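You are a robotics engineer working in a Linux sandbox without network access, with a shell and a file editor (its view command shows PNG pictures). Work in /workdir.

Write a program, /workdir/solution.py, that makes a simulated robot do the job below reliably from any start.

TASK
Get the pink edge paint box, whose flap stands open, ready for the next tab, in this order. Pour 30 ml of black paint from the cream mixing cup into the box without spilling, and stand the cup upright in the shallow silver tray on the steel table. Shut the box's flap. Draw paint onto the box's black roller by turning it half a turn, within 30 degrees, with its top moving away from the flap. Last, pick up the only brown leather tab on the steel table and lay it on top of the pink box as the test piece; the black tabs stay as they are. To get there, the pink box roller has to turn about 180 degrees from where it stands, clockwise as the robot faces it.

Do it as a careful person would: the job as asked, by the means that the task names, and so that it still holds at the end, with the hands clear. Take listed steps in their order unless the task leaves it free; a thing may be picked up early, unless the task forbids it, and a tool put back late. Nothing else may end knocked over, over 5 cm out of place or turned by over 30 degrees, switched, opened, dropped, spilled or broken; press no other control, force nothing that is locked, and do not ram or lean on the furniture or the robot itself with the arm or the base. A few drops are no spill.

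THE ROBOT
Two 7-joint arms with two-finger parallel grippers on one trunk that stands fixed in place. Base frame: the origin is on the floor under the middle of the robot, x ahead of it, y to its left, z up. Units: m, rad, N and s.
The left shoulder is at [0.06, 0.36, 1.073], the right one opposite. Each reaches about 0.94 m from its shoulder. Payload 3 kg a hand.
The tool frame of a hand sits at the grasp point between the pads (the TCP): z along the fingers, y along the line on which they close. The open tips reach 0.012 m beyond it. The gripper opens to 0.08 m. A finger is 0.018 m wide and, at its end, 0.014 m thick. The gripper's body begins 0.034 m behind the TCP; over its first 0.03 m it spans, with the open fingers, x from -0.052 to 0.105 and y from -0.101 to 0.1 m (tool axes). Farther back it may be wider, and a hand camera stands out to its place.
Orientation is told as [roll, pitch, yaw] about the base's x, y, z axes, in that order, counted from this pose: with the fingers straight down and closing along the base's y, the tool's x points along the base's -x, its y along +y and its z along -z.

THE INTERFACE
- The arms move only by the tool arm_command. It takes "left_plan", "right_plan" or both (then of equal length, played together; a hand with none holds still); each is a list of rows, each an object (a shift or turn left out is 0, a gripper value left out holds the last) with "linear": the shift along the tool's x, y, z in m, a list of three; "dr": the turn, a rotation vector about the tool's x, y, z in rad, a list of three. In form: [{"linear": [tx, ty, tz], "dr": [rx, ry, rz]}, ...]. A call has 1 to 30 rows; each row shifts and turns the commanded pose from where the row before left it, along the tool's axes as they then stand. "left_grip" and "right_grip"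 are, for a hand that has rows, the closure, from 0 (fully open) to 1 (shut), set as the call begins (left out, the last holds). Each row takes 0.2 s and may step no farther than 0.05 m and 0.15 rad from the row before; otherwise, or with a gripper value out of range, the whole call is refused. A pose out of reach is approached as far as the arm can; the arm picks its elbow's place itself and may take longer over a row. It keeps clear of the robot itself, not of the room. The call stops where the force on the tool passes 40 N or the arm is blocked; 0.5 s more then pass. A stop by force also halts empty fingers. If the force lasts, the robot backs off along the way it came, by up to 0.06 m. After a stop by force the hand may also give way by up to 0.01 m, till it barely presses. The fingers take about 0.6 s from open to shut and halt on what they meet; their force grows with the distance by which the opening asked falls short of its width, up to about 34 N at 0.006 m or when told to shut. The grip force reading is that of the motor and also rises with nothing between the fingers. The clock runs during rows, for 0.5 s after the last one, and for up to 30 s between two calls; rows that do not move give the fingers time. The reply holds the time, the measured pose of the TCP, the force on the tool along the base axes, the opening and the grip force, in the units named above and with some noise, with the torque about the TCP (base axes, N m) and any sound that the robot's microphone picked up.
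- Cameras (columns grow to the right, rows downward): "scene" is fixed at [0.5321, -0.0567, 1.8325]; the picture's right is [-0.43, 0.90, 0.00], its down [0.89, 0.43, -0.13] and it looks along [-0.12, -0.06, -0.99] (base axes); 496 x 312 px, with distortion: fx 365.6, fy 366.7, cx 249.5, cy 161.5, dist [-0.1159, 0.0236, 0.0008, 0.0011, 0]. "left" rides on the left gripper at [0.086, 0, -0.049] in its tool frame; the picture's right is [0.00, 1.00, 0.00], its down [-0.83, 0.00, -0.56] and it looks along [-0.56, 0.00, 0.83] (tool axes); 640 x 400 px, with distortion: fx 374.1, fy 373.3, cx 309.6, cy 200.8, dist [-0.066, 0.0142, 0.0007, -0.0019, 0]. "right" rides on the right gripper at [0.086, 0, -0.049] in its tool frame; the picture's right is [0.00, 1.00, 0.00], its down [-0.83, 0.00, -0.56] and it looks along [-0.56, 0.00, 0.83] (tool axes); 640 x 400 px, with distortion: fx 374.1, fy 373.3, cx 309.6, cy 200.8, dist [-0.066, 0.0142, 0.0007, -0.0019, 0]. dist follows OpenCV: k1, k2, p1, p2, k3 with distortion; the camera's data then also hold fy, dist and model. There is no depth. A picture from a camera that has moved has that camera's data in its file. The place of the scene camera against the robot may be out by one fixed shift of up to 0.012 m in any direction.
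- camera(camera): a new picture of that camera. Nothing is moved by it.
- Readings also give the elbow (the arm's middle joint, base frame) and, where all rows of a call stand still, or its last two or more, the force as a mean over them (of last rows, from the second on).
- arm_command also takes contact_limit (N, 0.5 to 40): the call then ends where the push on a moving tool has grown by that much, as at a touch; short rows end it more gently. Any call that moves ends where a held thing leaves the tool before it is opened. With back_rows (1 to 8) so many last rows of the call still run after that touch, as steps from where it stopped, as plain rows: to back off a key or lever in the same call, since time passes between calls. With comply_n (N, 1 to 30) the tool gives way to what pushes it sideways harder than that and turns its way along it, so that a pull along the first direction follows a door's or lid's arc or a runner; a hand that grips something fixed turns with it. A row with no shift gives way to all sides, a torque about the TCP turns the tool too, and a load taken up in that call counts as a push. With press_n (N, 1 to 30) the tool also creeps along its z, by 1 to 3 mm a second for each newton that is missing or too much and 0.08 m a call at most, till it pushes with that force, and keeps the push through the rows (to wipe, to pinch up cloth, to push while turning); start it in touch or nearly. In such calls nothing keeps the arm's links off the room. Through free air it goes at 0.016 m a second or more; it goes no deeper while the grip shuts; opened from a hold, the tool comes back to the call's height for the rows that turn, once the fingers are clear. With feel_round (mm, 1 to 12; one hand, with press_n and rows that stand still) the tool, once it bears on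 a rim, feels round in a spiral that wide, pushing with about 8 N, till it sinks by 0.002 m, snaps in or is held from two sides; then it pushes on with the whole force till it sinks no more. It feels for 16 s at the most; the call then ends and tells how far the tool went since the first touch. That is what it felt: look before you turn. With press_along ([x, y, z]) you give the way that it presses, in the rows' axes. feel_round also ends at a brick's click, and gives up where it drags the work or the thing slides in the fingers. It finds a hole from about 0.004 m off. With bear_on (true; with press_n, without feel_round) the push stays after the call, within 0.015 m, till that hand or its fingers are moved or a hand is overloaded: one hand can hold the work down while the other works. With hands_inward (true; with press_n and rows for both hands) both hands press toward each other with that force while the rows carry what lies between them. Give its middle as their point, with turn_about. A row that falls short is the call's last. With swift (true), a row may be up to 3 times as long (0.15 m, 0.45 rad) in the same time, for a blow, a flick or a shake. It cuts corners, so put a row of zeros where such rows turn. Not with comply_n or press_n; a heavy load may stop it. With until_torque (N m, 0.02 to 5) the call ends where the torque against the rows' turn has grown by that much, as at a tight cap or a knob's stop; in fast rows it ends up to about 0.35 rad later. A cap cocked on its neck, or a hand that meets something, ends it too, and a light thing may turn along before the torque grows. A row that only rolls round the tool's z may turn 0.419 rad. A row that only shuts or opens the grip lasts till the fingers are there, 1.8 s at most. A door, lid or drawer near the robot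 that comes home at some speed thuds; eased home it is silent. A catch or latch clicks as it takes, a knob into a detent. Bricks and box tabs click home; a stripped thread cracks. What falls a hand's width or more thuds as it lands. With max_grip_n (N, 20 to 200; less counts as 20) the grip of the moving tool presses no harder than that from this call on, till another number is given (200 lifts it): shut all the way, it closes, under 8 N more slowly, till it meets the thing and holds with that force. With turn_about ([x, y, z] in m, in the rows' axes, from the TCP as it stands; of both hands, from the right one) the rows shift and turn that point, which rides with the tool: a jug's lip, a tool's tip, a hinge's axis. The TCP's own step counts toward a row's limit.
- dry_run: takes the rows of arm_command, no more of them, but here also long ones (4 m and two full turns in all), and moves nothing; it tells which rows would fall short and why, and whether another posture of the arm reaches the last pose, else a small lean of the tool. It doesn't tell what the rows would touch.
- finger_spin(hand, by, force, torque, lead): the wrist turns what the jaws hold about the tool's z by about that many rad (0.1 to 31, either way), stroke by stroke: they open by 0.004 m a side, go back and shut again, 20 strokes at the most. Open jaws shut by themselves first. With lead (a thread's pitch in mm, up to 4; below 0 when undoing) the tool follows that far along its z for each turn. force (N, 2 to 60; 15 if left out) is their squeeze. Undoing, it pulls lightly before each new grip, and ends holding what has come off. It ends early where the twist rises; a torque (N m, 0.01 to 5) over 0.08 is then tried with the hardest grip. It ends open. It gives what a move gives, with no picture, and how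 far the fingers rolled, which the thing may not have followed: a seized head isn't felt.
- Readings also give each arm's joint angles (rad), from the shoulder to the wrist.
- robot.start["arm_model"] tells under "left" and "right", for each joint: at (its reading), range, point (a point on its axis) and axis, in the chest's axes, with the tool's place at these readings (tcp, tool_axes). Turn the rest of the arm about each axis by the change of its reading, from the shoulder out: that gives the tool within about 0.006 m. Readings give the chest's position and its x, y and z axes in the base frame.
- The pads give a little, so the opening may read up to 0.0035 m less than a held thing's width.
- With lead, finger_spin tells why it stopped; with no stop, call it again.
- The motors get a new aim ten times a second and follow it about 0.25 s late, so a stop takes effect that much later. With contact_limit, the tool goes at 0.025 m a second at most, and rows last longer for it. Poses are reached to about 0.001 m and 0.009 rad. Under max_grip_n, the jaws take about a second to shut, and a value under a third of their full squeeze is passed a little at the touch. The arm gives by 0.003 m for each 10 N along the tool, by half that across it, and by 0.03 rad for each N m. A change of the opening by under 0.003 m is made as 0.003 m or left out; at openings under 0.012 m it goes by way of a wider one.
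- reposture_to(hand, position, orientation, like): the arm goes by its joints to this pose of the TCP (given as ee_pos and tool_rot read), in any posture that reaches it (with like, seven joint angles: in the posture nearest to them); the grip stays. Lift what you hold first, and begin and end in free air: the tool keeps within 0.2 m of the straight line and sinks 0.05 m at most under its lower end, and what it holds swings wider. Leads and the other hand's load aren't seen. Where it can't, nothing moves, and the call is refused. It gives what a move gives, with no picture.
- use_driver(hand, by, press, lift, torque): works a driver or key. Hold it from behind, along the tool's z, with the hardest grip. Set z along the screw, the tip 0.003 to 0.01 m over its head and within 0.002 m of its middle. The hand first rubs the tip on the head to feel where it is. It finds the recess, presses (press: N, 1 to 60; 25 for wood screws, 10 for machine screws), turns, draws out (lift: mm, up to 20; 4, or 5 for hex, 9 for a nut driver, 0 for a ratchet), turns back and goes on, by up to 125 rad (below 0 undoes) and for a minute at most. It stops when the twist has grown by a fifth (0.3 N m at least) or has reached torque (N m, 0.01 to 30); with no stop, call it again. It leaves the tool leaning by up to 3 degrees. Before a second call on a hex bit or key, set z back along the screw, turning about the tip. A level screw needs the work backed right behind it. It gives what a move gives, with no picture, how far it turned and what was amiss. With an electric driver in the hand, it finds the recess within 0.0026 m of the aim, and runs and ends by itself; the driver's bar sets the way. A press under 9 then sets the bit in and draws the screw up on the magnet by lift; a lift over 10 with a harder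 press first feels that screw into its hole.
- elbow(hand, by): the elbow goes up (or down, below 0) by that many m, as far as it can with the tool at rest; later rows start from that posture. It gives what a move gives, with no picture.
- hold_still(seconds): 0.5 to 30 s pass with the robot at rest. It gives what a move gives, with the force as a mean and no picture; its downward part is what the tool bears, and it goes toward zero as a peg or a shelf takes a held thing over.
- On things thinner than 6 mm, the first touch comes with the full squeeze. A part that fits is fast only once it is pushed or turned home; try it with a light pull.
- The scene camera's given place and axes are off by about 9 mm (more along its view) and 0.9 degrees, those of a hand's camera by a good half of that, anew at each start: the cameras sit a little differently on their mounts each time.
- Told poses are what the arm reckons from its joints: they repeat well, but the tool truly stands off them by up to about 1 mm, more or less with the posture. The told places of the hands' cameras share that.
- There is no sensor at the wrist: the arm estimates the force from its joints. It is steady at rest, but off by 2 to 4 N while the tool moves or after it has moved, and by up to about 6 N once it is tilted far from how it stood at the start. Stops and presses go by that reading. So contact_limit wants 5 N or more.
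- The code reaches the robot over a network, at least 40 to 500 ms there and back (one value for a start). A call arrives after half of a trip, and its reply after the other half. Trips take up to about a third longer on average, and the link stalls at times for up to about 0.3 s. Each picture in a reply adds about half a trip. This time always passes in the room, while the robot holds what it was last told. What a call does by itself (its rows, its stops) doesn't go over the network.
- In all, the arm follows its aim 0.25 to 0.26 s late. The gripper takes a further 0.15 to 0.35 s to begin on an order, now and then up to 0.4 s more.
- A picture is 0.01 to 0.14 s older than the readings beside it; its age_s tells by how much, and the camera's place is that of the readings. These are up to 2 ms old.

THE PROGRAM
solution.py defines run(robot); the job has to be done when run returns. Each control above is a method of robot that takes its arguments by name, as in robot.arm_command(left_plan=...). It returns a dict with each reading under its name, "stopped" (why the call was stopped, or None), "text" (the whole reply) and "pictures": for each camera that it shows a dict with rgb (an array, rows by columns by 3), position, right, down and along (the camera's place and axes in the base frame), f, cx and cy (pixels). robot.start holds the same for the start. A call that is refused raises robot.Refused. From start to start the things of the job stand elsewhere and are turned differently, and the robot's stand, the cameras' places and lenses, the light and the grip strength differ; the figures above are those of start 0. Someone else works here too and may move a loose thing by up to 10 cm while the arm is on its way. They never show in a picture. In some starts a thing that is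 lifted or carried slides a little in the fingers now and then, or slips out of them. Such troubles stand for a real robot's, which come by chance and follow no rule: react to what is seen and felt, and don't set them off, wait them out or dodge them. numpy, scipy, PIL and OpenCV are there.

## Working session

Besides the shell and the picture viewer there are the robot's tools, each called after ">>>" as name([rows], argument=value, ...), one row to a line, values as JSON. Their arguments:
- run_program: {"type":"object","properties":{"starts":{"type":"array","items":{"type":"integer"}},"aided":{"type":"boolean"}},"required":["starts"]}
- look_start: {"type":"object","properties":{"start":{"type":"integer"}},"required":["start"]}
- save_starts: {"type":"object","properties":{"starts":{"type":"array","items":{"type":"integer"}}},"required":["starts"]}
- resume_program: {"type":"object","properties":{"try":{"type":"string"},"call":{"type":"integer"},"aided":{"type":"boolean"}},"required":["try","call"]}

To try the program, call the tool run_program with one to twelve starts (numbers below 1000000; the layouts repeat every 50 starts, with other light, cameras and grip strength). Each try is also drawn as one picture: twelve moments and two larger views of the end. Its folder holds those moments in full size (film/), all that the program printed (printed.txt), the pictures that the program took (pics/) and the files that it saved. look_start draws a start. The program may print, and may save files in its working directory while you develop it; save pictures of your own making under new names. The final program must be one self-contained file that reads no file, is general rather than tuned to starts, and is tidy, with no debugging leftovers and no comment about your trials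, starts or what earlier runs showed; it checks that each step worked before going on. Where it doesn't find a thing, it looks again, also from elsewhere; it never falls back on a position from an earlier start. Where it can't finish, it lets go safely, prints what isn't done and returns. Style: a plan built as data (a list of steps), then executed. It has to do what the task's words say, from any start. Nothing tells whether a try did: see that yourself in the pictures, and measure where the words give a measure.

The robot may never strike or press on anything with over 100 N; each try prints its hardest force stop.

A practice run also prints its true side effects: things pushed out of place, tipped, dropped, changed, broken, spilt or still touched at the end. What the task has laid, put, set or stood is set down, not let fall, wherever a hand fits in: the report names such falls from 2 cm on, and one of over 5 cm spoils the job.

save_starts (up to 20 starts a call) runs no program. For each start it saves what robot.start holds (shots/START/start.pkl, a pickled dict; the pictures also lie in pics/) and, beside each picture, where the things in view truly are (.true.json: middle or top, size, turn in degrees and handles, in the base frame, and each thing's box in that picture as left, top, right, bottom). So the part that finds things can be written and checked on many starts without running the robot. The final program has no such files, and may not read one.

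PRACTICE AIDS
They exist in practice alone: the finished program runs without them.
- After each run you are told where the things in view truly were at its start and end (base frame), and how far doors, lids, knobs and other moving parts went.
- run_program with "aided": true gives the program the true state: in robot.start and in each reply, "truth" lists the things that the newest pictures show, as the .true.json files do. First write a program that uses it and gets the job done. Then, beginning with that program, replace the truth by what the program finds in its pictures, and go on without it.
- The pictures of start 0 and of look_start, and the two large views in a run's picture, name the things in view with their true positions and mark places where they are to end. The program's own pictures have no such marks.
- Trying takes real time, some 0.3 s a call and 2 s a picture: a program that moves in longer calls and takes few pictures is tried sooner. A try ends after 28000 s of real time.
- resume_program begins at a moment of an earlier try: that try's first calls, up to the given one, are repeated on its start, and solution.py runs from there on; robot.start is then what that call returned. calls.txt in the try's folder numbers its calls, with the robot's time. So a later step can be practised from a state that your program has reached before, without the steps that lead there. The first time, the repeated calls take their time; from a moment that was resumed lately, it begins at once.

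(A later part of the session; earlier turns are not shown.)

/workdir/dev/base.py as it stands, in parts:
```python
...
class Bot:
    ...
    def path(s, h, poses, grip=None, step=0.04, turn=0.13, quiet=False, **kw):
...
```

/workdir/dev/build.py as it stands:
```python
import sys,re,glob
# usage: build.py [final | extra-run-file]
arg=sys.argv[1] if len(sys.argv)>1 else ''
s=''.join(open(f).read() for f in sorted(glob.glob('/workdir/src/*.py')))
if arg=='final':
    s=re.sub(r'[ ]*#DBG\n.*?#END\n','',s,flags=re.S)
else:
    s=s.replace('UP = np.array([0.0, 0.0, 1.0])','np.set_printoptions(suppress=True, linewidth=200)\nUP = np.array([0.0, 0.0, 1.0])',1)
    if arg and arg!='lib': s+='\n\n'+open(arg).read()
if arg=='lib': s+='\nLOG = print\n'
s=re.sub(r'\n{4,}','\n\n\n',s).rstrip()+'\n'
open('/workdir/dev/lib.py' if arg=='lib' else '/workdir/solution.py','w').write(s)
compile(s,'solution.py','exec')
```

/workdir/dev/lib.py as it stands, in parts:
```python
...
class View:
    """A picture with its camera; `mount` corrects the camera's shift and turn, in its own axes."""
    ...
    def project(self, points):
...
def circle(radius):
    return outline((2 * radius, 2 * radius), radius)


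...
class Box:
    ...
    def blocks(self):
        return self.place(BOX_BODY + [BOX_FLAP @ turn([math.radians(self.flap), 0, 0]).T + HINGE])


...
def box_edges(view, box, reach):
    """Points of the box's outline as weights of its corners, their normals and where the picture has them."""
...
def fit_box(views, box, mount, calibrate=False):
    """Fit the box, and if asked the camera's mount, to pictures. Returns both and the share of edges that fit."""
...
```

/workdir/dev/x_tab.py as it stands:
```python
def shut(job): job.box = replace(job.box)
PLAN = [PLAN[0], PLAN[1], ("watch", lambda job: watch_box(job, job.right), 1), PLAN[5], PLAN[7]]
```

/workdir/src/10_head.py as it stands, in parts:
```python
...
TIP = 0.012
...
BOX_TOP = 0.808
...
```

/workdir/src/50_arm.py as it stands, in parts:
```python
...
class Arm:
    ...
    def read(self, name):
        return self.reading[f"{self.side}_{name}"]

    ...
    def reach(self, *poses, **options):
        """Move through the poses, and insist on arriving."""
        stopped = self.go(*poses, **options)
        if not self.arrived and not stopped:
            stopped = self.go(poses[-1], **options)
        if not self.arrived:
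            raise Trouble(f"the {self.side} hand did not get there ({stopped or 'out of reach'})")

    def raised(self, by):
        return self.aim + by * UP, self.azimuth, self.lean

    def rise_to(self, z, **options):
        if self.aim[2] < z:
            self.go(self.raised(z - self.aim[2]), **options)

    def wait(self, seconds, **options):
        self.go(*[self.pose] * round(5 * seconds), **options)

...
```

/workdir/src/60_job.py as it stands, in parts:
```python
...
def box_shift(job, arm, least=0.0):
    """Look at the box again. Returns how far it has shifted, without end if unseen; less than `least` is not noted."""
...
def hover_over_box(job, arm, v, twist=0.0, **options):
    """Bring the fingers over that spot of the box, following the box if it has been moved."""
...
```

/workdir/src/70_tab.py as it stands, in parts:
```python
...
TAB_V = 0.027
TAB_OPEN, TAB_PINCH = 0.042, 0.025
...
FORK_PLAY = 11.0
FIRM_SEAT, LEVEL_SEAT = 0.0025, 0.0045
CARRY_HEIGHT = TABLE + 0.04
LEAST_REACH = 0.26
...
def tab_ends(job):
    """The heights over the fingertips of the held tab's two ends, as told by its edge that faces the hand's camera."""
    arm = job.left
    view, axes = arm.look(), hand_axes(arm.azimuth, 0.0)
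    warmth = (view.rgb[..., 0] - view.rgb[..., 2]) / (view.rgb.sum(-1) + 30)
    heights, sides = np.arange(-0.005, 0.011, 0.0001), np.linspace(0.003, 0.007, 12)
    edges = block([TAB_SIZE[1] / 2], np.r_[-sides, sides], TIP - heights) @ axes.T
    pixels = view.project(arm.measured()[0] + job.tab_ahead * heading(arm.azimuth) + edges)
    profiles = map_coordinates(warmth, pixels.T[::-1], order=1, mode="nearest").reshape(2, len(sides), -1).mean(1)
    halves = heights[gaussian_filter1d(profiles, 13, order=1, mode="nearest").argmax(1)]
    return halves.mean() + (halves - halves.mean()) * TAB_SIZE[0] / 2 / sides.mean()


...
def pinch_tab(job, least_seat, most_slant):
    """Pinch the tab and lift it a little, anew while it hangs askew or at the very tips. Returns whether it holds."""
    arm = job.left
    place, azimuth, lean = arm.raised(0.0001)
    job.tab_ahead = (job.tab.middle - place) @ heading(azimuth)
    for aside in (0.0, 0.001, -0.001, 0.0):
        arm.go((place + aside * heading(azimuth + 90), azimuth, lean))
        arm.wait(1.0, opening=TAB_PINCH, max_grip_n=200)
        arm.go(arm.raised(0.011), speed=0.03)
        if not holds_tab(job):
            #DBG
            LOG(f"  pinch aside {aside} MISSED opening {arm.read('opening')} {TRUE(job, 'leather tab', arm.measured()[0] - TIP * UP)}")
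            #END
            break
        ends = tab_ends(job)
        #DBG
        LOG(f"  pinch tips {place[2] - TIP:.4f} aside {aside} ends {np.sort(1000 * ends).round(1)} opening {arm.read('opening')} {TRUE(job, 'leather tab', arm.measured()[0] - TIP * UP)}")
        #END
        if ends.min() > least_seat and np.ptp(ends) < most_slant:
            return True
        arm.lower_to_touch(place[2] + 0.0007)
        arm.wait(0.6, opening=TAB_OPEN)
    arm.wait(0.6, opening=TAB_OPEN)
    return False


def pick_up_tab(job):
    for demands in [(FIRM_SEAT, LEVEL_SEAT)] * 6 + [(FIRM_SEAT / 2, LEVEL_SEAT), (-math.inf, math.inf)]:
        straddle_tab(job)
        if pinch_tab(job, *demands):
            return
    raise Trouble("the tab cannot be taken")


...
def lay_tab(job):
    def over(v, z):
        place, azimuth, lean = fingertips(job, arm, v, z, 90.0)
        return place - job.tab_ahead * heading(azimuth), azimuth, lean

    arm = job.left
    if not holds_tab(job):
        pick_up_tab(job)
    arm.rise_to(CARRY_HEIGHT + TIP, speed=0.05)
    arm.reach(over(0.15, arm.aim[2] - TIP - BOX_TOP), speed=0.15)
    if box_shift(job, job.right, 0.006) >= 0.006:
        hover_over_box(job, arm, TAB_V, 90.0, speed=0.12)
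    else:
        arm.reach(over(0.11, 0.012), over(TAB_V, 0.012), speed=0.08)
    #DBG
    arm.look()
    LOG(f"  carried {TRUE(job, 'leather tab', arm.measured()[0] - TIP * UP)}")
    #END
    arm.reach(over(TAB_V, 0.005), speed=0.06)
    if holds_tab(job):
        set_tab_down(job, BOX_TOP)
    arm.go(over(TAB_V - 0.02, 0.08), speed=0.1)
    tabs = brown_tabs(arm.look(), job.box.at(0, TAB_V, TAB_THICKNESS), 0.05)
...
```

>>> run_program(starts=[88,35,79], aided=true)

```text
start 88: the program ran to its end; ended at 212 s after 167 calls; force stops 0; side effects: none; picture: runs/046_start88/film.png
truly, at the start (base frame, m): mixing cup middle [0.656, -0.203, 0.795], turned -60.0 degrees; edge paint box middle [0.36, -0.144, 0.788], turned -95.0 degrees; drying tray middle [0.853, -0.153, 0.758], turned -104.0 degrees; pink paint box flap middle [0.36, -0.145, 0.838], turned to 115.0 degrees (shut 0.0, open 115.0); pink box roller middle [0.358, -0.174, 0.794], turned to 0.0 degrees (shut 0.0, open 360.0); leather tab middle [0.639, 0.126, 0.758], turned -51.0 degrees; leather tab middle [0.666, 0.124, 0.756], turned -36.0 degrees; leather tab middle [0.642, 0.101, 0.759], turned 30.0 degrees; leather tab middle [0.684, 0.121, 0.757], turned -33.0 degrees; leather tab middle [0.638, 0.125, 0.754], turned -52.0 degrees; leather tab middle [0.656, 0.102, 0.756], turned -8.0 degrees; leather tab middle [0.627, 0.121, 0.755], turned 25.0 degrees; leather tab middle [0.622, 0.112, 0.756], turned -4.0 degrees; leather tab middle [0.654, 0.137, 0.752], turned -19.0 degrees; leather tab middle [0.675, 0.119, 0.754], turned 8.0 degrees; leather tab middle [0.657, 0.115, 0.752], turned -55.0 degrees
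truly, at the end (base frame, m): mixing cup middle [0.656, -0.203, 0.795], turned -60.0 degrees; edge paint box middle [0.36, -0.144, 0.788], turned -95.0 degrees; drying tray middle [0.853, -0.153, 0.758], turned -104.0 degrees; pink paint box flap middle [0.36, -0.145, 0.838], turned to 115.0 degrees (shut 0.0, open 115.0); pink box roller middle [0.358, -0.174, 0.794], turned to 0.0 degrees (shut 0.0, open 360.0); leather tab middle [0.47, 0.364, 0.751], turned 95.0 degrees; wiping rag middle [0.436, 0.193, 0.76], its own corners [[0.357, 0.237, 0.759], [0.362, 0.141, 0.762], [0.51, 0.12, 0.757], [0.502, 0.213, 0.76]], 39% lying open; leather tab middle [0.519, 0.092, 0.758], turned 1.0 degrees; leather tab middle [0.482, 0.08, 0.754], turned 33.0 degrees; leather tab middle [0.439, 0.077, 0.751], turned -40.0 degrees; leather tab middle [0.47, 0.075, 0.752], turned 75.0 degrees; leather tab middle [0.639, 0.126, 0.758], turned -51.0 degrees; leather tab middle [0.654, 0.137, 0.752], turned -19.0 degrees; leather tab middle [0.572, 0.09, 0.758], turned -68.0 degrees; leather tab middle [0.622, 0.112, 0.756], turned -4.0 degrees; leather tab middle [0.594, 0.098, 0.754], turned 14.0 degrees
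truly, parts that move: pink paint box flap turns from 0 (shut) to 115 (open) degrees: 115 at the start, 115 to 115 on the way, 115 at the end; pink box roller turns from 0 (shut) to 360 (open) degrees: 0 at the start, 0 to 0 on the way, 0 at the end
Done.

start 35: the program ran to its end; ended at 188 s after 167 calls; force stops 1, the hardest at 40 N; side effects: none; picture: runs/046_start35/film.png
truly, at the start (base frame, m): mixing cup middle [0.596, -0.202, 0.795], turned -60.0 degrees; edge paint box middle [0.41, -0.144, 0.788], turned -95.0 degrees; drying tray middle [0.75, -0.195, 0.758], turned 0.0 degrees; pink paint box flap middle [0.41, -0.145, 0.838], turned to 115.0 degrees (shut 0.0, open 115.0); pink box roller middle [0.408, -0.174, 0.794], turned to 0.0 degrees (shut 0.0, open 360.0); leather tab middle [0.447, 0.323, 0.751], turned -168.0 degrees; leather tab middle [0.374, 0.057, 0.751], turned -88.0 degrees; round bamboo stand middle [0.424, -0.149, 0.759], turned -90.0 degrees; leather tab middle [0.397, 0.064, 0.751], turned -66.0 degrees; leather tab middle [0.39, -0.018, 0.751], turned -58.0 degrees; leather tab middle [0.42, 0.053, 0.751], turned -68.0 degrees; leather tab middle [0.534, -0.114, 0.753], turned -30.0 degrees; leather tab middle [0.51, -0.094, 0.761], turned 11.0 degrees; leather tab middle [0.523, -0.096, 0.759], turned -12.0 degrees; leather tab middle [0.471, -0.025, 0.76], turned -30.0 degrees; leather tab middle [0.52, -0.103, 0.753], turned 18.0 degrees
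truly, at the end (base frame, m): mixing cup middle [0.596, -0.202, 0.795], turned -60.0 degrees; edge paint box middle [0.41, -0.144, 0.788], turned -95.0 degrees; drying tray middle [0.75, -0.195, 0.758], turned 0.0 degrees; pink paint box flap middle [0.41, -0.145, 0.838], turned to 115.0 degrees (shut 0.0, open 115.0); pink box roller middle [0.408, -0.174, 0.794], turned to 0.0 degrees (shut 0.0, open 360.0); leather tab middle [0.446, 0.324, 0.751], turned -174.0 degrees; wiping rag middle [0.486, 0.193, 0.76], its own corners [[0.407, 0.237, 0.759], [0.412, 0.141, 0.762], [0.56, 0.12, 0.757], [0.552, 0.213, 0.76]], 39% lying open; leather tab middle [0.532, 0.08, 0.754], turned 33.0 degrees; leather tab middle [0.569, 0.092, 0.758], turned 1.0 degrees; leather tab middle [0.497, 0.064, 0.753], turned -79.0 degrees; leather tab middle [0.397, 0.064, 0.751], turned -66.0 degrees; leather tab middle [0.42, 0.053, 0.751], turned -68.0 degrees; leather tab middle [0.559, 0.073, 0.757], turned 5.0 degrees; leather tab middle [0.374, 0.057, 0.751], turned -88.0 degrees; leather tab middle [0.595, 0.08, 0.758], turned -39.0 degrees; leather tab middle [0.622, 0.09, 0.758], turned -68.0 degrees
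truly, parts that move: pink paint box flap turns from 0 (shut) to 115 (open) degrees: 115 at the start, 115 to 115 on the way, 115 at the end; pink box roller turns from 0 (shut) to 360 (open) degrees: 0 at the start, 0 to 0 on the way, 0 at the end
Done.

start 79: the program ran to its end; ended at 240 s after 157 calls; force stops 0; side effects: none; picture: runs/046_start79/film.png
truly, at the start (base frame, m): mixing cup middle [0.516, -0.187, 0.795], turned 107.0 degrees; edge paint box middle [0.36, -0.144, 0.788], turned -95.0 degrees; drying tray middle [0.7, -0.195, 0.758], turned 0.0 degrees; pink paint box flap middle [0.36, -0.145, 0.838], turned to 115.0 degrees (shut 0.0, open 115.0); pink box roller middle [0.358, -0.174, 0.794], turned to 0.0 degrees (shut 0.0, open 360.0); leather tab middle [0.505, 0.296, 0.751], turned 152.0 degrees; leather tab middle [0.639, 0.126, 0.758], turned -51.0 degrees; leather tab middle [0.666, 0.124, 0.756], turned -36.0 degrees; leather tab middle [0.684, 0.121, 0.757], turned -33.0 degrees; leather tab middle [0.654, 0.137, 0.752], turned -19.0 degrees; leather tab middle [0.638, 0.125, 0.754], turned -52.0 degrees; leather tab middle [0.627, 0.121, 0.755], turned 25.0 degrees; leather tab middle [0.642, 0.101, 0.759], turned 30.0 degrees; leather tab middle [0.622, 0.112, 0.756], turned -4.0 degrees; leather tab middle [0.675, 0.119, 0.754], turned 8.0 degrees; leather tab middle [0.656, 0.102, 0.756], turned -8.0 degrees
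truly, at the end (base frame, m): mixing cup middle [0.516, -0.187, 0.795], turned 107.0 degrees; edge paint box middle [0.36, -0.144, 0.788], turned -95.0 degrees; drying tray middle [0.7, -0.195, 0.758], turned 0.0 degrees; pink paint box flap middle [0.36, -0.145, 0.838], turned to 115.0 degrees (shut 0.0, open 115.0); pink box roller middle [0.358, -0.174, 0.794], turned to 0.0 degrees (shut 0.0, open 360.0); leather tab middle [0.509, 0.295, 0.751], turned 150.0 degrees; wiping rag middle [0.436, 0.193, 0.76], its own corners [[0.357, 0.237, 0.759], [0.362, 0.141, 0.762], [0.51, 0.12, 0.757], [0.502, 0.213, 0.76]], 39% lying open; leather tab middle [0.519, 0.092, 0.758], turned 1.0 degrees; leather tab middle [0.639, 0.126, 0.758], turned -51.0 degrees; leather tab middle [0.572, 0.09, 0.758], turned -68.0 degrees; leather tab middle [0.594, 0.098, 0.754], turned 14.0 degrees; leather tab middle [0.622, 0.112, 0.756], turned -4.0 degrees; leather tab middle [0.482, 0.08, 0.754], turned 33.0 degrees; leather tab middle [0.545, 0.08, 0.758], turned -39.0 degrees; leather tab middle [0.509, 0.073, 0.757], turned 5.0 degrees; leather tab middle [0.666, 0.124, 0.756], turned -36.0 degrees
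truly, parts that move: pink paint box flap turns from 0 (shut) to 115 (open) degrees: 115 at the start, 115 to 115 on the way, 115 at the end; pink box roller turns from 0 (shut) to 360 (open) degrees: 0 at the start, 0 to 0 on the way, 0 at the end
Done.
```

```bash
cd /workdir; for d in runs/046_start*; do echo $d; grep -h "  hold " $d/log.txt | sed -E 's/  hold //; s/ +/ /g' | paste -sd'|'; done
```

```text
runs/046_start35
-0.2 [3. 5.4] 4,4 t9|0.3 [0.6 2.8] 2,1 t1 lifted [0.7 1.4]|-0.4 [-6.9 9.8] 5,4 t8|-1.1 [0.8 2.9] 5,2 t1|0.2 [0.1 0.1] 3,0 t0|-1.0 [5.3 5.7] 3,6 t4 lifted [5.2 5.6]|-0.6 [3.1 8.3] 3,6 t14|0.0 [-4.4 5.6] 2,2 t4|-0.4 [4.4 4.8] 3,5 t1|-1.2 [4.1 7.2] 3,6 t7 lifted [4.1 7.6]|-2.1 |-0.3 [2.8 3.1] 4,2 t0|-0.1 [-5.8 8.5] 4,3 t1|-0.2 [4.6 5. ] 4,5 t4 lifted [4.5 4.9]|-0.8 [-5.5 8.5] 4,3 t2|-1.2 [-5.3 8.7] 4,3 t1|-0.3 [-4.6 6.8] 3,2 t2|-0.7 [4.5 5.2] 3,4 t2 lifted [3. 4.3]|-0.1 |-0.5 [-6.4 10. ] 3,3 t2
runs/046_start79
1.0 [-9.6 11.8] 2,4 t9|0.5 [5.4 5.8] 2,5 t2 lifted [5.4 6.1]|1.5 [4.7 6.5] 2,6 t11|1.1 [-1.4 -1. ] 2,4 t0|1.0 [-2.9 4.6] 4,2 t3|1.0 [-12.8 13.8] 4,5 t8 lifted [0.9 5.6]|1.4 [ 2.6 11.2] 4,9 t18|0.9 [-0.5 0.2] 4,1 t0|1.2 [3.2 9. ] 3,7 t14|0.9 [2.8 4. ] 4,3 t1 lifted [1.9 2.5]|0.8 [3.4 5.2] 4,5 t8|0.0 [-8.9 10.9] 4,4 t0|0.9 [5.1 6.9] 3,6 t11|1.4 [-3.3 -2.6] 3,4 t1 lifted [2.5 2.9]|0.8 [3.2 9.1] 4,7 t12|1.4 [-0.7 0.3] 4,1 t0|1.1 [4. 5.6] 3,5 t8|1.5 [-3.5 8.9] 2,5 t1 lifted [2.7 3.9]|1.6 [2.6 9.1] 2,7 t14|1.3 [2.9 9.1] 2,7 t14
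runs/046_start88
-0.4 [-5.5 2.9] 4,4 t2|-0.4 [-7.3 4.1] 4,3 t7 lifted [1.9 5.3]|-0.8 [ 4.2 14.5] 4,10 t22|0.2 [6. 7.3] 4,6 t13|-0.4 [-6.8 3.1] 5,4 t8|-0.2 [-4.5 9.8] 4,5 t8 lifted [-16.8 22. ]|-1.3 |-0.4 [-3.5 1.7] 4,3 t1|-0.7 [-4.9 2.2] 4,4 t3|-0.8 [5.9 5.9] 5,6 t11 lifted [2.4 7.7]|-0.1 [4.6 7.1] 4,5 t4|-0.6 [-6.5 3.4] 5,3 t7|-0.4 [-7. 3.9] 4,4 t8|-0.1 [5.5 7.7] 4,5 t13 lifted [-10.8 14.4]|1.4 |-0.7 [-2.6 1.2] 4,2 t0|-0.7 [-11.1 13.8] 4,4 t0|-0.4 [5.6 7.7] 3,6 t13 lifted [2.6 9.4]|-0.2 [-1.3 8.1] 4,5 t2|-1.0 [6.7 6.7] 3,5 t11
```

```bash
cd /workdir; for f in $(grep -l "no room" runs/*/printed.txt); do echo "$f $(grep -c 'no room' $f) $(tail -1 $f | cut -c1-30)"; done; python - <<'E'
import glob,re,numpy as np
big=[]
for f in sorted(glob.glob('/workdir/runs/0[34]*/log.txt')):
    P=[np.array(m.group(1).split(),float) for l in open(f) if (m:=re.search(r'box again \[(.*?)\] \S+ fit (0\.[6-9]|1\.)',l))]
    if P and np.ptp(np.array(P),axis=0).max()>0.012: big.append((f[14:-8],np.ptp(np.array(P),axis=0).round(3)))
print(big)
E
```

```text
runs/027_start18/printed.txt 3 Done.
runs/029_start2/printed.txt 3 Not done: drop near box; drop 
runs/029_start39/printed.txt 3 Not done: drop near box; drop 
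runs/032_start16/printed.txt 1 Not done: pinches.
runs/033_start14/printed.txt 3 Done.
runs/033_start6/printed.txt 2 Done.
runs/035_start6/printed.txt 4 Not done: lay the brown tab on
runs/038_start71/printed.txt 1 Done.
runs/041_start76/printed.txt 4 Not done: lay the brown tab on
runs/041_start85/printed.txt 4 Not done: lay the brown tab on
runs/043_start97/printed.txt 4 Not done: lay the brown tab on
[]
```

```bash
cd /workdir; python - <<'E'
p='src/70_tab.py'
s=open(p).read()
def rep(a,b):
    global s
    assert s.count(a)==1,a
    s=s.replace(a,b)
rep("FIRM_SEAT, LEVEL_SEAT = 0.0025, 0.0045\n","FIRM_SEAT, LEVEL_SEAT = 0.0024, 0.003\n")
rep('''"""The heights over the fingertips of the held tab's two ends, as told by its edge that faces the hand's camera."""''',
    '''"""The heights over the fingertips of the tab's two ends, as told by its edge that faces the hand's camera."""''')
rep('''        arm.wait(1.0, opening=TAB_PINCH, max_grip_n=200)
''','''        lying = np.clip(tab_ends(job).mean(), -0.001, 0.0015)
        arm.wait(1.0, opening=TAB_PINCH, max_grip_n=200)
''')
rep("        ends = tab_ends(job)\n","        ends = tab_ends(job) - lying\n")
rep("aside {aside} ends {np.sort","aside {aside} lying {1000 * lying:.1f} ends {np.sort")
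rep('''    for demands in [(FIRM_SEAT, LEVEL_SEAT)] * 6 + [(FIRM_SEAT / 2, LEVEL_SEAT), (-math.inf, math.inf)]:''',
    '''    for demands in [(FIRM_SEAT, LEVEL_SEAT)] * 6 + [(FIRM_SEAT / 2, LEVEL_SEAT)] * 2 + [(-math.inf, math.inf)]:''')
rep('''    arm.rise_to(CARRY_HEIGHT + TIP, speed=0.05)
    arm.reach(over(0.15, arm.aim[2] - TIP - BOX_TOP), speed=0.15)
    if box_shift(job, job.right, 0.006) >= 0.006:
        hover_over_box(job, arm, TAB_V, 90.0, speed=0.12)
    else:
        arm.reach(over(0.11, 0.012), over(TAB_V, 0.012), speed=0.08)
''','''    if box_shift(job, job.right, 0.006) == math.inf:
        hover_over_box(job, arm, TAB_V, 90.0, speed=0.12)
    else:
        lifted = arm.raised(max(0.0, CARRY_HEIGHT + TIP - arm.aim[2]))
        arm.reach(lifted, over(0.18, 0.012), over(TAB_V, 0.012), speed=0.22, spin=42)
''')
open(p,'w').write(s)
E
sed -n '/^def lay_tab/,/^def let_go/p' src/70_tab.py; cat dev/x_tab.py >/dev/null; python dev/build.py dev/x_tab.py
```

```text
def lay_tab(job):
    def over(v, z):
        place, azimuth, lean = fingertips(job, arm, v, z, 90.0)
        return place - job.tab_ahead * heading(azimuth), azimuth, lean

    arm = job.left
    if not holds_tab(job):
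        pick_up_tab(job)
    if box_shift(job, job.right, 0.006) == math.inf:
        hover_over_box(job, arm, TAB_V, 90.0, speed=0.12)
    else:
        lifted = arm.raised(max(0.0, CARRY_HEIGHT + TIP - arm.aim[2]))
        arm.reach(lifted, over(0.18, 0.012), over(TAB_V, 0.012), speed=0.22, spin=42)
    #DBG
    arm.look()
    LOG(f"  carried {TRUE(job, 'leather tab', arm.measured()[0] - TIP * UP)}")
    #END
    arm.reach(over(TAB_V, 0.005), speed=0.06)
    if holds_tab(job):
        set_tab_down(job, BOX_TOP)
    arm.go(over(TAB_V - 0.02, 0.08), speed=0.1)
    tabs = brown_tabs(arm.look(), job.box.at(0, TAB_V, TAB_THICKNESS), 0.05)
    #DBG
    LOG(f"  laid {tabs and TRUE(job, 'leather tab', tabs[0].middle)}")
    #END
    if not tabs:
        raise Trouble("the tab is not seen on the box")
    park(arm)


def let_go(job):
```

>>> run_program(starts=[97,47,26,35,88,79])

```text
start 97: the program ran to its end; ended at 176 s after 144 calls; force stops 1, the hardest at 40 N; side effects: none; picture: runs/047_start97/film.png
truly, at the start (base frame, m): mixing cup middle [0.622, -0.196, 0.795], turned -54.0 degrees; edge paint box middle [0.46, -0.144, 0.788], turned -95.0 degrees; drying tray middle [0.8, -0.195, 0.758], turned 0.0 degrees; pink paint box flap middle [0.46, -0.145, 0.838], turned to 115.0 degrees (shut 0.0, open 115.0); pink box roller middle [0.458, -0.174, 0.794], turned to 0.0 degrees (shut 0.0, open 360.0); leather tab middle [0.546, 0.345, 0.751], turned 39.0 degrees; wiping rag middle [0.536, 0.193, 0.76], its own corners [[0.457, 0.237, 0.759], [0.462, 0.141, 0.762], [0.61, 0.12, 0.757], [0.602, 0.213, 0.76]], 39% lying open; leather tab middle [0.599, 0.126, 0.751], turned -45.0 degrees; leather tab middle [0.539, 0.078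, 0.751], turned -40.0 degrees; leather tab middle [0.582, 0.08, 0.754], turned 33.0 degrees; leather tab middle [0.57, 0.075, 0.752], turned 75.0 degrees; leather tab middle [0.547, 0.064, 0.753], turned -79.0 degrees; leather tab middle [0.619, 0.092, 0.758], turned 1.0 degrees; leather tab middle [0.616, 0.082, 0.756], turned -33.0 degrees; leather tab middle [0.609, 0.073, 0.757], turned 5.0 degrees; leather tab middle [0.608, 0.079, 0.752], turned 15.0 degrees
truly, at the end (base frame, m): mixing cup middle [0.622, -0.196, 0.795], turned -54.0 degrees; edge paint box middle [0.461, -0.144, 0.788], turned -95.0 degrees; drying tray middle [0.8, -0.195, 0.758], turned 0.0 degrees; pink paint box flap middle [0.464, -0.102, 0.807], turned to -0.0 degrees (shut 0.0, open 115.0); pink box roller middle [0.458, -0.174, 0.794], turned to 0.1 degrees (shut 0.0, open 360.0); leather tab middle [0.464, -0.118, 0.809], turned -5.0 degrees; wiping rag middle [0.536, 0.193, 0.76], its own corners [[0.457, 0.237, 0.759], [0.462, 0.141, 0.762], [0.61, 0.12, 0.757], [0.602, 0.213, 0.76]], 39% lying open; leather tab middle [0.599, 0.126, 0.751], turned -45.0 degrees
truly, parts that move: pink paint box flap turns from 0 (shut) to 115 (open) degrees: 115 at the start, -0 to 115 on the way, -0 at the end; pink box roller turns from 0 (shut) to 360 (open) degrees: 0 at the start, 0 to 0.1 on the way, 0.1 at the end
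Trying to shut the flap: the box is not to be found again.
Trying to shut the flap: the box is not to be found again.
Done.

start 47: the program ran to its end; ended at 116 s after 89 calls; force stops 0; side effects: none; picture: runs/047_start47/film.png
truly, at the start (base frame, m): mixing cup middle [0.622, -0.196, 0.795], turned -54.0 degrees; edge paint box middle [0.46, -0.144, 0.788], turned -95.0 degrees; drying tray middle [0.8, -0.195, 0.758], turned 0.0 degrees; pink paint box flap middle [0.46, -0.145, 0.838], turned to 115.0 degrees (shut 0.0, open 115.0); pink box roller middle [0.458, -0.174, 0.794], turned to 0.0 degrees (shut 0.0, open 360.0); leather tab middle [0.546, 0.345, 0.751], turned 39.0 degrees; leather tab middle [0.47, 0.053, 0.751], turned -68.0 degrees; leather tab middle [0.447, 0.064, 0.751], turned -66.0 degrees; leather tab middle [0.424, 0.057, 0.751], turned -88.0 degrees; leather tab middle [0.539, 0.077, 0.751], turned -40.0 degrees; leather tab middle [0.547, 0.064, 0.753], turned -79.0 degrees; leather tab middle [0.541, 0.005, 0.758], turned 54.0 degrees; leather tab middle [0.562, 0.008, 0.761], turned -64.0 degrees; leather tab middle [0.578, 0.033, 0.761], turned 74.0 degrees; leather tab middle [0.526, -0.002, 0.754], turned 37.0 degrees; leather tab middle [0.521, -0.025, 0.76], turned -30.0 degrees
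truly, at the end (base frame, m): mixing cup middle [0.622, -0.196, 0.795], turned -54.0 degrees; edge paint box middle [0.46, -0.144, 0.788], turned -95.0 degrees; drying tray middle [0.8, -0.195, 0.758], turned 0.0 degrees; pink paint box flap middle [0.463, -0.103, 0.807], turned to -0.0 degrees (shut 0.0, open 115.0); pink box roller middle [0.458, -0.174, 0.794], turned to 0.3 degrees (shut 0.0, open 360.0); leather tab middle [0.465, -0.117, 0.809], turned -5.0 degrees; wiping rag middle [0.536, 0.193, 0.76], its own corners [[0.457, 0.237, 0.759], [0.462, 0.141, 0.762], [0.61, 0.12, 0.757], [0.602, 0.213, 0.76]], 39% lying open; leather tab middle [0.599, 0.126, 0.751], turned -45.0 degrees
truly, parts that move: pink paint box flap turns from 0 (shut) to 115 (open) degrees: 115 at the start, -0 to 115 on the way, -0 at the end; pink box roller turns from 0 (shut) to 360 (open) degrees: 0 at the start, 0 to 0.3 on the way, 0.3 at the end
Done.

start 26: the program ran to its end; ended at 82 s after 50 calls; force stops 0; side effects: none; picture: runs/047_start26/film.png
truly, at the start (base frame, m): mixing cup middle [0.59, -0.18, 0.795], turned -90.0 degrees; edge paint box middle [0.41, -0.144, 0.788], turned -95.0 degrees; drying tray middle [0.75, -0.195, 0.758], turned 0.0 degrees; pink paint box flap middle [0.41, -0.145, 0.838], turned to 115.0 degrees (shut 0.0, open 115.0); pink box roller middle [0.408, -0.174, 0.794], turned to 0.0 degrees (shut 0.0, open 360.0); leather tab middle [0.448, 0.297, 0.751], turned 89.0 degrees; leather tab middle [0.42, 0.053, 0.751], turned -68.0 degrees; leather tab middle [0.397, 0.064, 0.751], turned -66.0 degrees; leather tab middle [0.374, 0.057, 0.751], turned -88.0 degrees; leather tab middle [0.471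, -0.025, 0.76], turned -30.0 degrees; leather tab middle [0.491, 0.005, 0.758], turned 54.0 degrees; leather tab middle [0.39, -0.018, 0.751], turned -58.0 degrees; leather tab middle [0.476, -0.002, 0.754], turned 37.0 degrees; leather tab middle [0.512, 0.008, 0.761], turned -64.0 degrees; leather tab middle [0.482, -0.026, 0.758], turned 3.0 degrees; leather tab middle [0.497, 0.064, 0.753], turned -79.0 degrees
truly, at the end (base frame, m): mixing cup middle [0.59, -0.18, 0.795], turned -90.0 degrees; edge paint box middle [0.412, -0.144, 0.788], turned -95.0 degrees; drying tray middle [0.75, -0.195, 0.758], turned 0.0 degrees; pink paint box flap middle [0.415, -0.103, 0.807], turned to -0.0 degrees (shut 0.0, open 115.0); pink box roller middle [0.409, -0.174, 0.794], turned to 0.2 degrees (shut 0.0, open 360.0); leather tab middle [0.413, -0.118, 0.809], turned -5.0 degrees; wiping rag middle [0.486, 0.193, 0.76], its own corners [[0.407, 0.237, 0.759], [0.412, 0.141, 0.762], [0.56, 0.12, 0.757], [0.552, 0.213, 0.76]], 39% lying open; leather tab middle [0.549, 0.126, 0.751], turned -45.0 degrees; leather tab middle [0.489, 0.077, 0.751], turned -40.0 degrees; leather tab middle [0.569, 0.092, 0.758], turned 1.0 degrees
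truly, parts that move: pink paint box flap turns from 0 (shut) to 115 (open) degrees: 115 at the start, -0 to 115 on the way, -0 at the end; pink box roller turns from 0 (shut) to 360 (open) degrees: 0 at the start, 0 to 0.2 on the way, 0.2 at the end
Done.

start 35: the program ran to its end; ended at 121 s after 92 calls; force stops 0; side effects: none; picture: runs/047_start35/film.png
truly, at the start (base frame, m): mixing cup middle [0.596, -0.202, 0.795], turned -60.0 degrees; edge paint box middle [0.41, -0.144, 0.788], turned -95.0 degrees; drying tray middle [0.75, -0.195, 0.758], turned 0.0 degrees; pink paint box flap middle [0.41, -0.145, 0.838], turned to 115.0 degrees (shut 0.0, open 115.0); pink box roller middle [0.408, -0.174, 0.794], turned to 0.0 degrees (shut 0.0, open 360.0); leather tab middle [0.447, 0.323, 0.751], turned -168.0 degrees; leather tab middle [0.374, 0.057, 0.751], turned -88.0 degrees; round bamboo stand middle [0.424, -0.149, 0.759], turned -90.0 degrees; leather tab middle [0.397, 0.064, 0.751], turned -66.0 degrees; leather tab middle [0.39, -0.018, 0.751], turned -58.0 degrees; leather tab middle [0.42, 0.053, 0.751], turned -68.0 degrees; leather tab middle [0.534, -0.114, 0.753], turned -30.0 degrees; leather tab middle [0.51, -0.094, 0.761], turned 11.0 degrees; leather tab middle [0.523, -0.096, 0.759], turned -12.0 degrees; leather tab middle [0.471, -0.025, 0.76], turned -30.0 degrees; leather tab middle [0.52, -0.103, 0.753], turned 18.0 degrees
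truly, at the end (base frame, m): mixing cup middle [0.596, -0.202, 0.795], turned -60.0 degrees; edge paint box middle [0.411, -0.144, 0.788], turned -95.0 degrees; drying tray middle [0.75, -0.195, 0.758], turned 0.0 degrees; pink paint box flap middle [0.414, -0.103, 0.807], turned to -0.0 degrees (shut 0.0, open 115.0); pink box roller middle [0.408, -0.174, 0.794], turned to 0.0 degrees (shut 0.0, open 360.0); leather tab middle [0.41, -0.12, 0.809], turned 175.0 degrees; wiping rag middle [0.486, 0.193, 0.76], its own corners [[0.407, 0.237, 0.759], [0.412, 0.141, 0.762], [0.56, 0.12, 0.757], [0.552, 0.213, 0.76]], 39% lying open; leather tab middle [0.549, 0.126, 0.751], turned -45.0 degrees; leather tab middle [0.489, 0.077, 0.751], turned -40.0 degrees; leather tab middle [0.569, 0.092, 0.758], turned 1.0 degrees
truly, parts that move: pink paint box flap turns from 0 (shut) to 115 (open) degrees: 115 at the start, -0 to 115 on the way, -0 at the end; pink box roller turns from 0 (shut) to 360 (open) degrees: 0 at the start, 0 to 0 on the way, 0 at the end
Done.

start 88: the program ran to its end; ended at 100 s after 64 calls; force stops 0; side effects: none; picture: runs/047_start88/film.png
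truly, at the start (base frame, m): mixing cup middle [0.656, -0.203, 0.795], turned -60.0 degrees; edge paint box middle [0.36, -0.144, 0.788], turned -95.0 degrees; drying tray middle [0.853, -0.153, 0.758], turned -104.0 degrees; pink paint box flap middle [0.36, -0.145, 0.838], turned to 115.0 degrees (shut 0.0, open 115.0); pink box roller middle [0.358, -0.174, 0.794], turned to 0.0 degrees (shut 0.0, open 360.0); leather tab middle [0.639, 0.126, 0.758], turned -51.0 degrees; leather tab middle [0.666, 0.124, 0.756], turned -36.0 degrees; leather tab middle [0.642, 0.101, 0.759], turned 30.0 degrees; leather tab middle [0.684, 0.121, 0.757], turned -33.0 degrees; leather tab middle [0.638, 0.125, 0.754], turned -52.0 degrees; leather tab middle [0.656, 0.102, 0.756], turned -8.0 degrees; leather tab middle [0.627, 0.121, 0.755], turned 25.0 degrees; leather tab middle [0.622, 0.112, 0.756], turned -4.0 degrees; leather tab middle [0.654, 0.137, 0.752], turned -19.0 degrees; leather tab middle [0.675, 0.119, 0.754], turned 8.0 degrees; leather tab middle [0.657, 0.115, 0.752], turned -55.0 degrees
truly, at the end (base frame, m): mixing cup middle [0.656, -0.203, 0.795], turned -60.0 degrees; edge paint box middle [0.361, -0.144, 0.788], turned -95.0 degrees; drying tray middle [0.853, -0.153, 0.758], turned -104.0 degrees; pink paint box flap middle [0.364, -0.102, 0.807], turned to -0.0 degrees (shut 0.0, open 115.0); pink box roller middle [0.358, -0.174, 0.794], turned to 0.0 degrees (shut 0.0, open 360.0); leather tab middle [0.364, -0.116, 0.809], turned -4.0 degrees; wiping rag middle [0.436, 0.193, 0.76], its own corners [[0.357, 0.237, 0.759], [0.362, 0.141, 0.762], [0.51, 0.12, 0.757], [0.502, 0.213, 0.76]], 39% lying open; leather tab middle [0.499, 0.126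, 0.751], turned -45.0 degrees; leather tab middle [0.519, 0.092, 0.758], turned 1.0 degrees; leather tab middle [0.482, 0.08, 0.754], turned 33.0 degrees; leather tab middle [0.516, 0.082, 0.756], turned -33.0 degrees; leather tab middle [0.439, 0.077, 0.751], turned -40.0 degrees; leather tab middle [0.47, 0.075, 0.752], turned 75.0 degrees; leather tab middle [0.509, 0.073, 0.757], turned 5.0 degrees; leather tab middle [0.545, 0.08, 0.758], turned -39.0 degrees
truly, parts that move: pink paint box flap turns from 0 (shut) to 115 (open) degrees: 115 at the start, -0 to 115 on the way, -0 at the end; pink box roller turns from 0 (shut) to 360 (open) degrees: 0 at the start, 0 to 0 on the way, 0 at the end
Done.

start 79: the program ran to its end; ended at 132 s after 71 calls; force stops 0; side effects: none; picture: runs/047_start79/film.png
truly, at the start (base frame, m): mixing cup middle [0.516, -0.187, 0.795], turned 107.0 degrees; edge paint box middle [0.36, -0.144, 0.788], turned -95.0 degrees; drying tray middle [0.7, -0.195, 0.758], turned 0.0 degrees; pink paint box flap middle [0.36, -0.145, 0.838], turned to 115.0 degrees (shut 0.0, open 115.0); pink box roller middle [0.358, -0.174, 0.794], turned to 0.0 degrees (shut 0.0, open 360.0); leather tab middle [0.505, 0.296, 0.751], turned 152.0 degrees; leather tab middle [0.639, 0.126, 0.758], turned -51.0 degrees; leather tab middle [0.666, 0.124, 0.756], turned -36.0 degrees; leather tab middle [0.684, 0.121, 0.757], turned -33.0 degrees; leather tab middle [0.654, 0.137, 0.752], turned -19.0 degrees; leather tab middle [0.638, 0.125, 0.754], turned -52.0 degrees; leather tab middle [0.627, 0.121, 0.755], turned 25.0 degrees; leather tab middle [0.642, 0.101, 0.759], turned 30.0 degrees; leather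 tab middle [0.622, 0.112, 0.756], turned -4.0 degrees; leather tab middle [0.675, 0.119, 0.754], turned 8.0 degrees; leather tab middle [0.656, 0.102, 0.756], turned -8.0 degrees
truly, at the end (base frame, m): mixing cup middle [0.516, -0.187, 0.795], turned 107.0 degrees; edge paint box middle [0.36, -0.144, 0.788], turned -94.0 degrees; drying tray middle [0.7, -0.195, 0.758], turned 0.0 degrees; pink paint box flap middle [0.363, -0.103, 0.807], turned to -0.0 degrees (shut 0.0, open 115.0); pink box roller middle [0.358, -0.174, 0.794], turned to 0.2 degrees (shut 0.0, open 360.0); leather tab middle [0.362, -0.118, 0.809], turned 176.0 degrees; wiping rag middle [0.436, 0.193, 0.76], its own corners [[0.357, 0.237, 0.759], [0.362, 0.141, 0.762], [0.51, 0.12, 0.757], [0.502, 0.213, 0.76]], 39% lying open; leather tab middle [0.499, 0.126, 0.751], turned -45.0 degrees; leather tab middle [0.519, 0.092, 0.758], turned 1.0 degrees; leather tab middle [0.482, 0.08, 0.754], turned 33.0 degrees; leather tab middle [0.516, 0.082, 0.756], turned -33.0 degrees; leather tab middle [0.439, 0.077, 0.751], turned -40.0 degrees; leather tab middle [0.47, 0.075, 0.752], turned 75.0 degrees; leather tab middle [0.509, 0.073, 0.757], turned 5.0 degrees
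truly, parts that move: pink paint box flap turns from 0 (shut) to 115 (open) degrees: 115 at the start, -0 to 115 on the way, -0 at the end; pink box roller turns from 0 (shut) to 360 (open) degrees: 0 at the start, 0 to 0.2 on the way, 0.2 at the end
Done.
```

```bash
cd /workdir; for d in runs/047_start*; do echo "$d n=$(grep -c 'pinch tips' $d/log.txt) $(grep 'pinch tips' $d/log.txt | tail -1 | cut -c20-)"; grep -B2 -A0 "carried" $d/log.txt | sed -E 's/ q \[[^]]*\]//; s/ +/ /g' | cut -c1-110 | head -2; done
```

```text
runs/047_start26 n=1  aside 0.0 lying -1.0 ends [4.6 7. ] opening 0.0302 
 box again [ 0.4097 -0.1441 0.808 ] -4.6 fit 0.90 
l t=68.5 [ 0.4135 -0.1223 0.832 ] az 86 ln 0.0 err [-0.8 -0.2 -1.1] 0.2 F [0.8, 1.6, -1.3] op 0.03 
runs/047_start35 n=6  aside 0.001 lying -0.5 ends [3.8 5.6] opening 0.03 
 box again [ 0.4084 -0.146 0.808 ] -4.3 fit 0.91 
l t=108.5 [ 0.4117 -0.1223 0.832 ] az 86 ln 0.0 err [-1.6 0.2 0.9] 0.2 F [0.3, -0.4, -0.6] op 0.03 
runs/047_start47 n=5  aside -0.001 lying 1.3 ends [5.  6.3] opening 0.0304 
 box again [ 0.4597 -0.1465 0.808 ] -4.4 fit 0.91 
l t=103.3 [ 0.4632 -0.1211 0.832 ] az 86 ln 0.0 err [ 0.1 -1.5 -2.5] 0.5 F [0.1, 0.6, 0.7] op 0.0304 
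runs/047_start79 n=4  aside 0.0 lying 0.3 ends [3.3 3.3] opening 0.0304 
 box again [ 0.3587 -0.1465 0.808 ] -4.2 fit 0.91 
l t=114.8 [ 0.3633 -0.1208 0.832 ] az 86 ln 0.0 err [-0.8 -0. -1. ] 0.1 F [1.9, -0.6, 0.3] op 0.0304 
runs/047_start88 n=3  aside -0.001 lying -0.8 ends [4.6 5.2] opening 0.0306 
 box again [ 0.3592 -0.1476 0.808 ] -4.2 fit 0.91 
l t=86.0 [ 0.3632 -0.1214 0.832 ] az 86 ln 0.0 err [ 1.2 -0.6 -0.5] 0.1 F [-0.2, 1.3, -0.3] op 0.0306 
runs/047_start97 n=9  aside -0.001 lying -0.4 ends [5.1 6.9] opening 0.0304 
 box again [ 0.4588 -0.1462 0.808 ] -4.3 fit 0.91 
l t=162.8 [ 0.4625 -0.1217 0.832 ] az 86 ln 0.0 err [ 0.4 0.1 -0.4] 0.2 F [-2.2, 1.0, -1.2] op 0.0304 
```

```bash
cd /workdir; grep -E "STEP|  box" runs/047_start97/log.txt | cut -c1-110; grep -h "box again" runs/04[137]*/log.txt runs/038*/log.txt | sed -E 's/.*fit ([0-9.]+).*/\1/' | sort -n | awk '{a[NR]=$1} END{print NR, a[1],a[5],a[10],a[15],a[20],a[30],a[50],a[int(NR/2)]}'; grep -l "fit 0\.[0-6]" runs/04[137]*/log.txt runs/038*/log.txt; ls runs/047_start97/pics | grep png | sed -n '12,20p' | tr '\n' ' '
```

```text
STEP find the box with the left hand's camera
  box [ 0.4604 -0.145   0.808 ] -4.4 mount [ 0.7 -5.7  5.3 -3.8  4.   3.7] fit 0.90 
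STEP find the box with the right hand's camera
  box [ 0.4595 -0.1447  0.808 ] -4.7 mount [ -4.2  -0.6  -3.2   7.8  -0.1 -11.5] fit 0.97 
STEP watch
STEP shut the flap
  box again [ 0.4603 -0.1452  0.808 ] -3.8 fit 0.59 
  box again [ 0.4606 -0.1457  0.808 ] -4.6 fit 0.90 
  box again [ 0.4607 -0.1449  0.808 ] -3.9 fit 0.59 
  box again [ 0.4608 -0.1456  0.808 ] -4.4 fit 0.89 
  box again [ 0.4609 -0.1448  0.808 ] -4.1 fit 0.49 
STEP shut the flap
  box again [ 0.4609 -0.1451  0.808 ] -4.1 fit 0.50 
  box again [ 0.4607 -0.1456  0.808 ] -4.6 fit 0.87 
  box again [ 0.4609 -0.1442  0.808 ] -4.5 fit 0.57 
  box again [ 0.4607 -0.1459  0.808 ] -4.5 fit 0.89 
  box again [ 0.4608 -0.1446  0.808 ] -4.3 fit 0.44 
STEP shut the flap
  box again [ 0.4608 -0.1443  0.808 ] -4.3 fit 0.65 
STEP lay the brown tab on the box
  box again [ 0.4588 -0.1462  0.808 ] -4.3 fit 0.91 
279 0.44 0.57 0.65 0.73 0.74 0.76 0.81 0.91
runs/043_start97/log.txt
runs/047_start97/log.txt
runs/038_start51/log.txt
022_right.png 027_left.png 029_left.png 031_left.png 034_left.png 036_left.png 038_left.png 040_left.png 043_left.png 
```

```bash
cd /workdir; grep -E "STEP|  box" runs/043_start97/log.txt runs/038_start51/log.txt -h| grep -A6 "STEP shut" | cut -c1-80; python dev/build.py lib; cat > /tmp/t.py <<'E'
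import sys,json,numpy as np,cv2
sys.path.insert(0,'/workdir/dev')
from lib import *
from PIL import Image
def load(p):
    d=json.load(open(p[:-4]+'.json')); d['rgb']=np.array(Image.open(p).convert('RGB')); return d
p='/workdir/runs/047_start97/pics/036_left.png'
d=load(p); print({k:v for k,v in d.items() if k!='rgb'})
mount=np.array([0.7,-5.7,5.3,-3.8,4.,3.7])/1000
v=View(d,mount)
box,_,f=fit_box([v],Box(np.array([0.4607,-0.1456,0.808]),-4.5),mount); print(box,f)
w,n,found,total=box_edges(v,box,3)
px=v.project(w@box.blocks().reshape(-1,3)); e=((px-found)*n).sum(1)
im=cv2.resize(d['rgb'],None,fx=2,fy=2)
for b in box.blocks(): cv2.polylines(im,[cv2.convexHull((2*v.project(b)).astype(np.int32))],True,(255,255,0),1)
for q,ee in zip(found,e): cv2.circle(im,tuple((2*q).astype(int).tolist()),3,(0,255,0) if abs(ee)<1.5 else (0,0,255),-1)
print(total,len(e),(abs(e)<1.5).sum())
Image.fromarray(im).save('/tmp/m.png')
E
python /tmp/t.py
```

```text
STEP shut the flap
  box again [ 0.4604 -0.1451  0.808 ] -3.8 fit 0.60 
  box again [ 0.4611 -0.1454  0.808 ] -4.6 fit 0.90 
  box again [ 0.4602 -0.1452  0.808 ] -3.8 fit 0.55 
  box again [ 0.4608 -0.1453  0.808 ] -4.7 fit 0.91 
  box again [ 0.4607 -0.1441  0.808 ] -4.5 fit 0.73 
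STEP turn the roller half a turn
--
STEP shut the flap
  box again [ 0.3609 -0.1944  0.808 ] -4.4 fit 0.86 
STEP turn the roller half a turn
  box again [ 0.3606 -0.1949  0.808 ] -4.5 fit 0.69 
  box again [ 0.3608 -0.1946  0.808 ] -4.6 fit 0.91 
STEP lay the brown tab on the box
  box again [ 0.3606 -0.193   0.808 ] -4.5 fit 0.91 
{'position': [0.3725, -0.1792, 0.9389], 'right': [0.0722, 0.9974, 0.0002], 'down': [0.8239, -0.0598, 0.5635], 'along': [0.5621, -0.0406, -0.8262], 'f': 374.1, 'cx': 309.6, 'cy': 200.8, 'fy': 373.3, 'dist': [-0.066, 0.0142, 0.0007, -0.0019, 0], 'model': 'radial', 'age_s': 0.022}
Box(top=array([ 0.46084747, -0.14481185,  0.808     ]), yaw=np.float64(-4.147943434136333), flap=115.0) 0.4873417721518987
157 157 77
```

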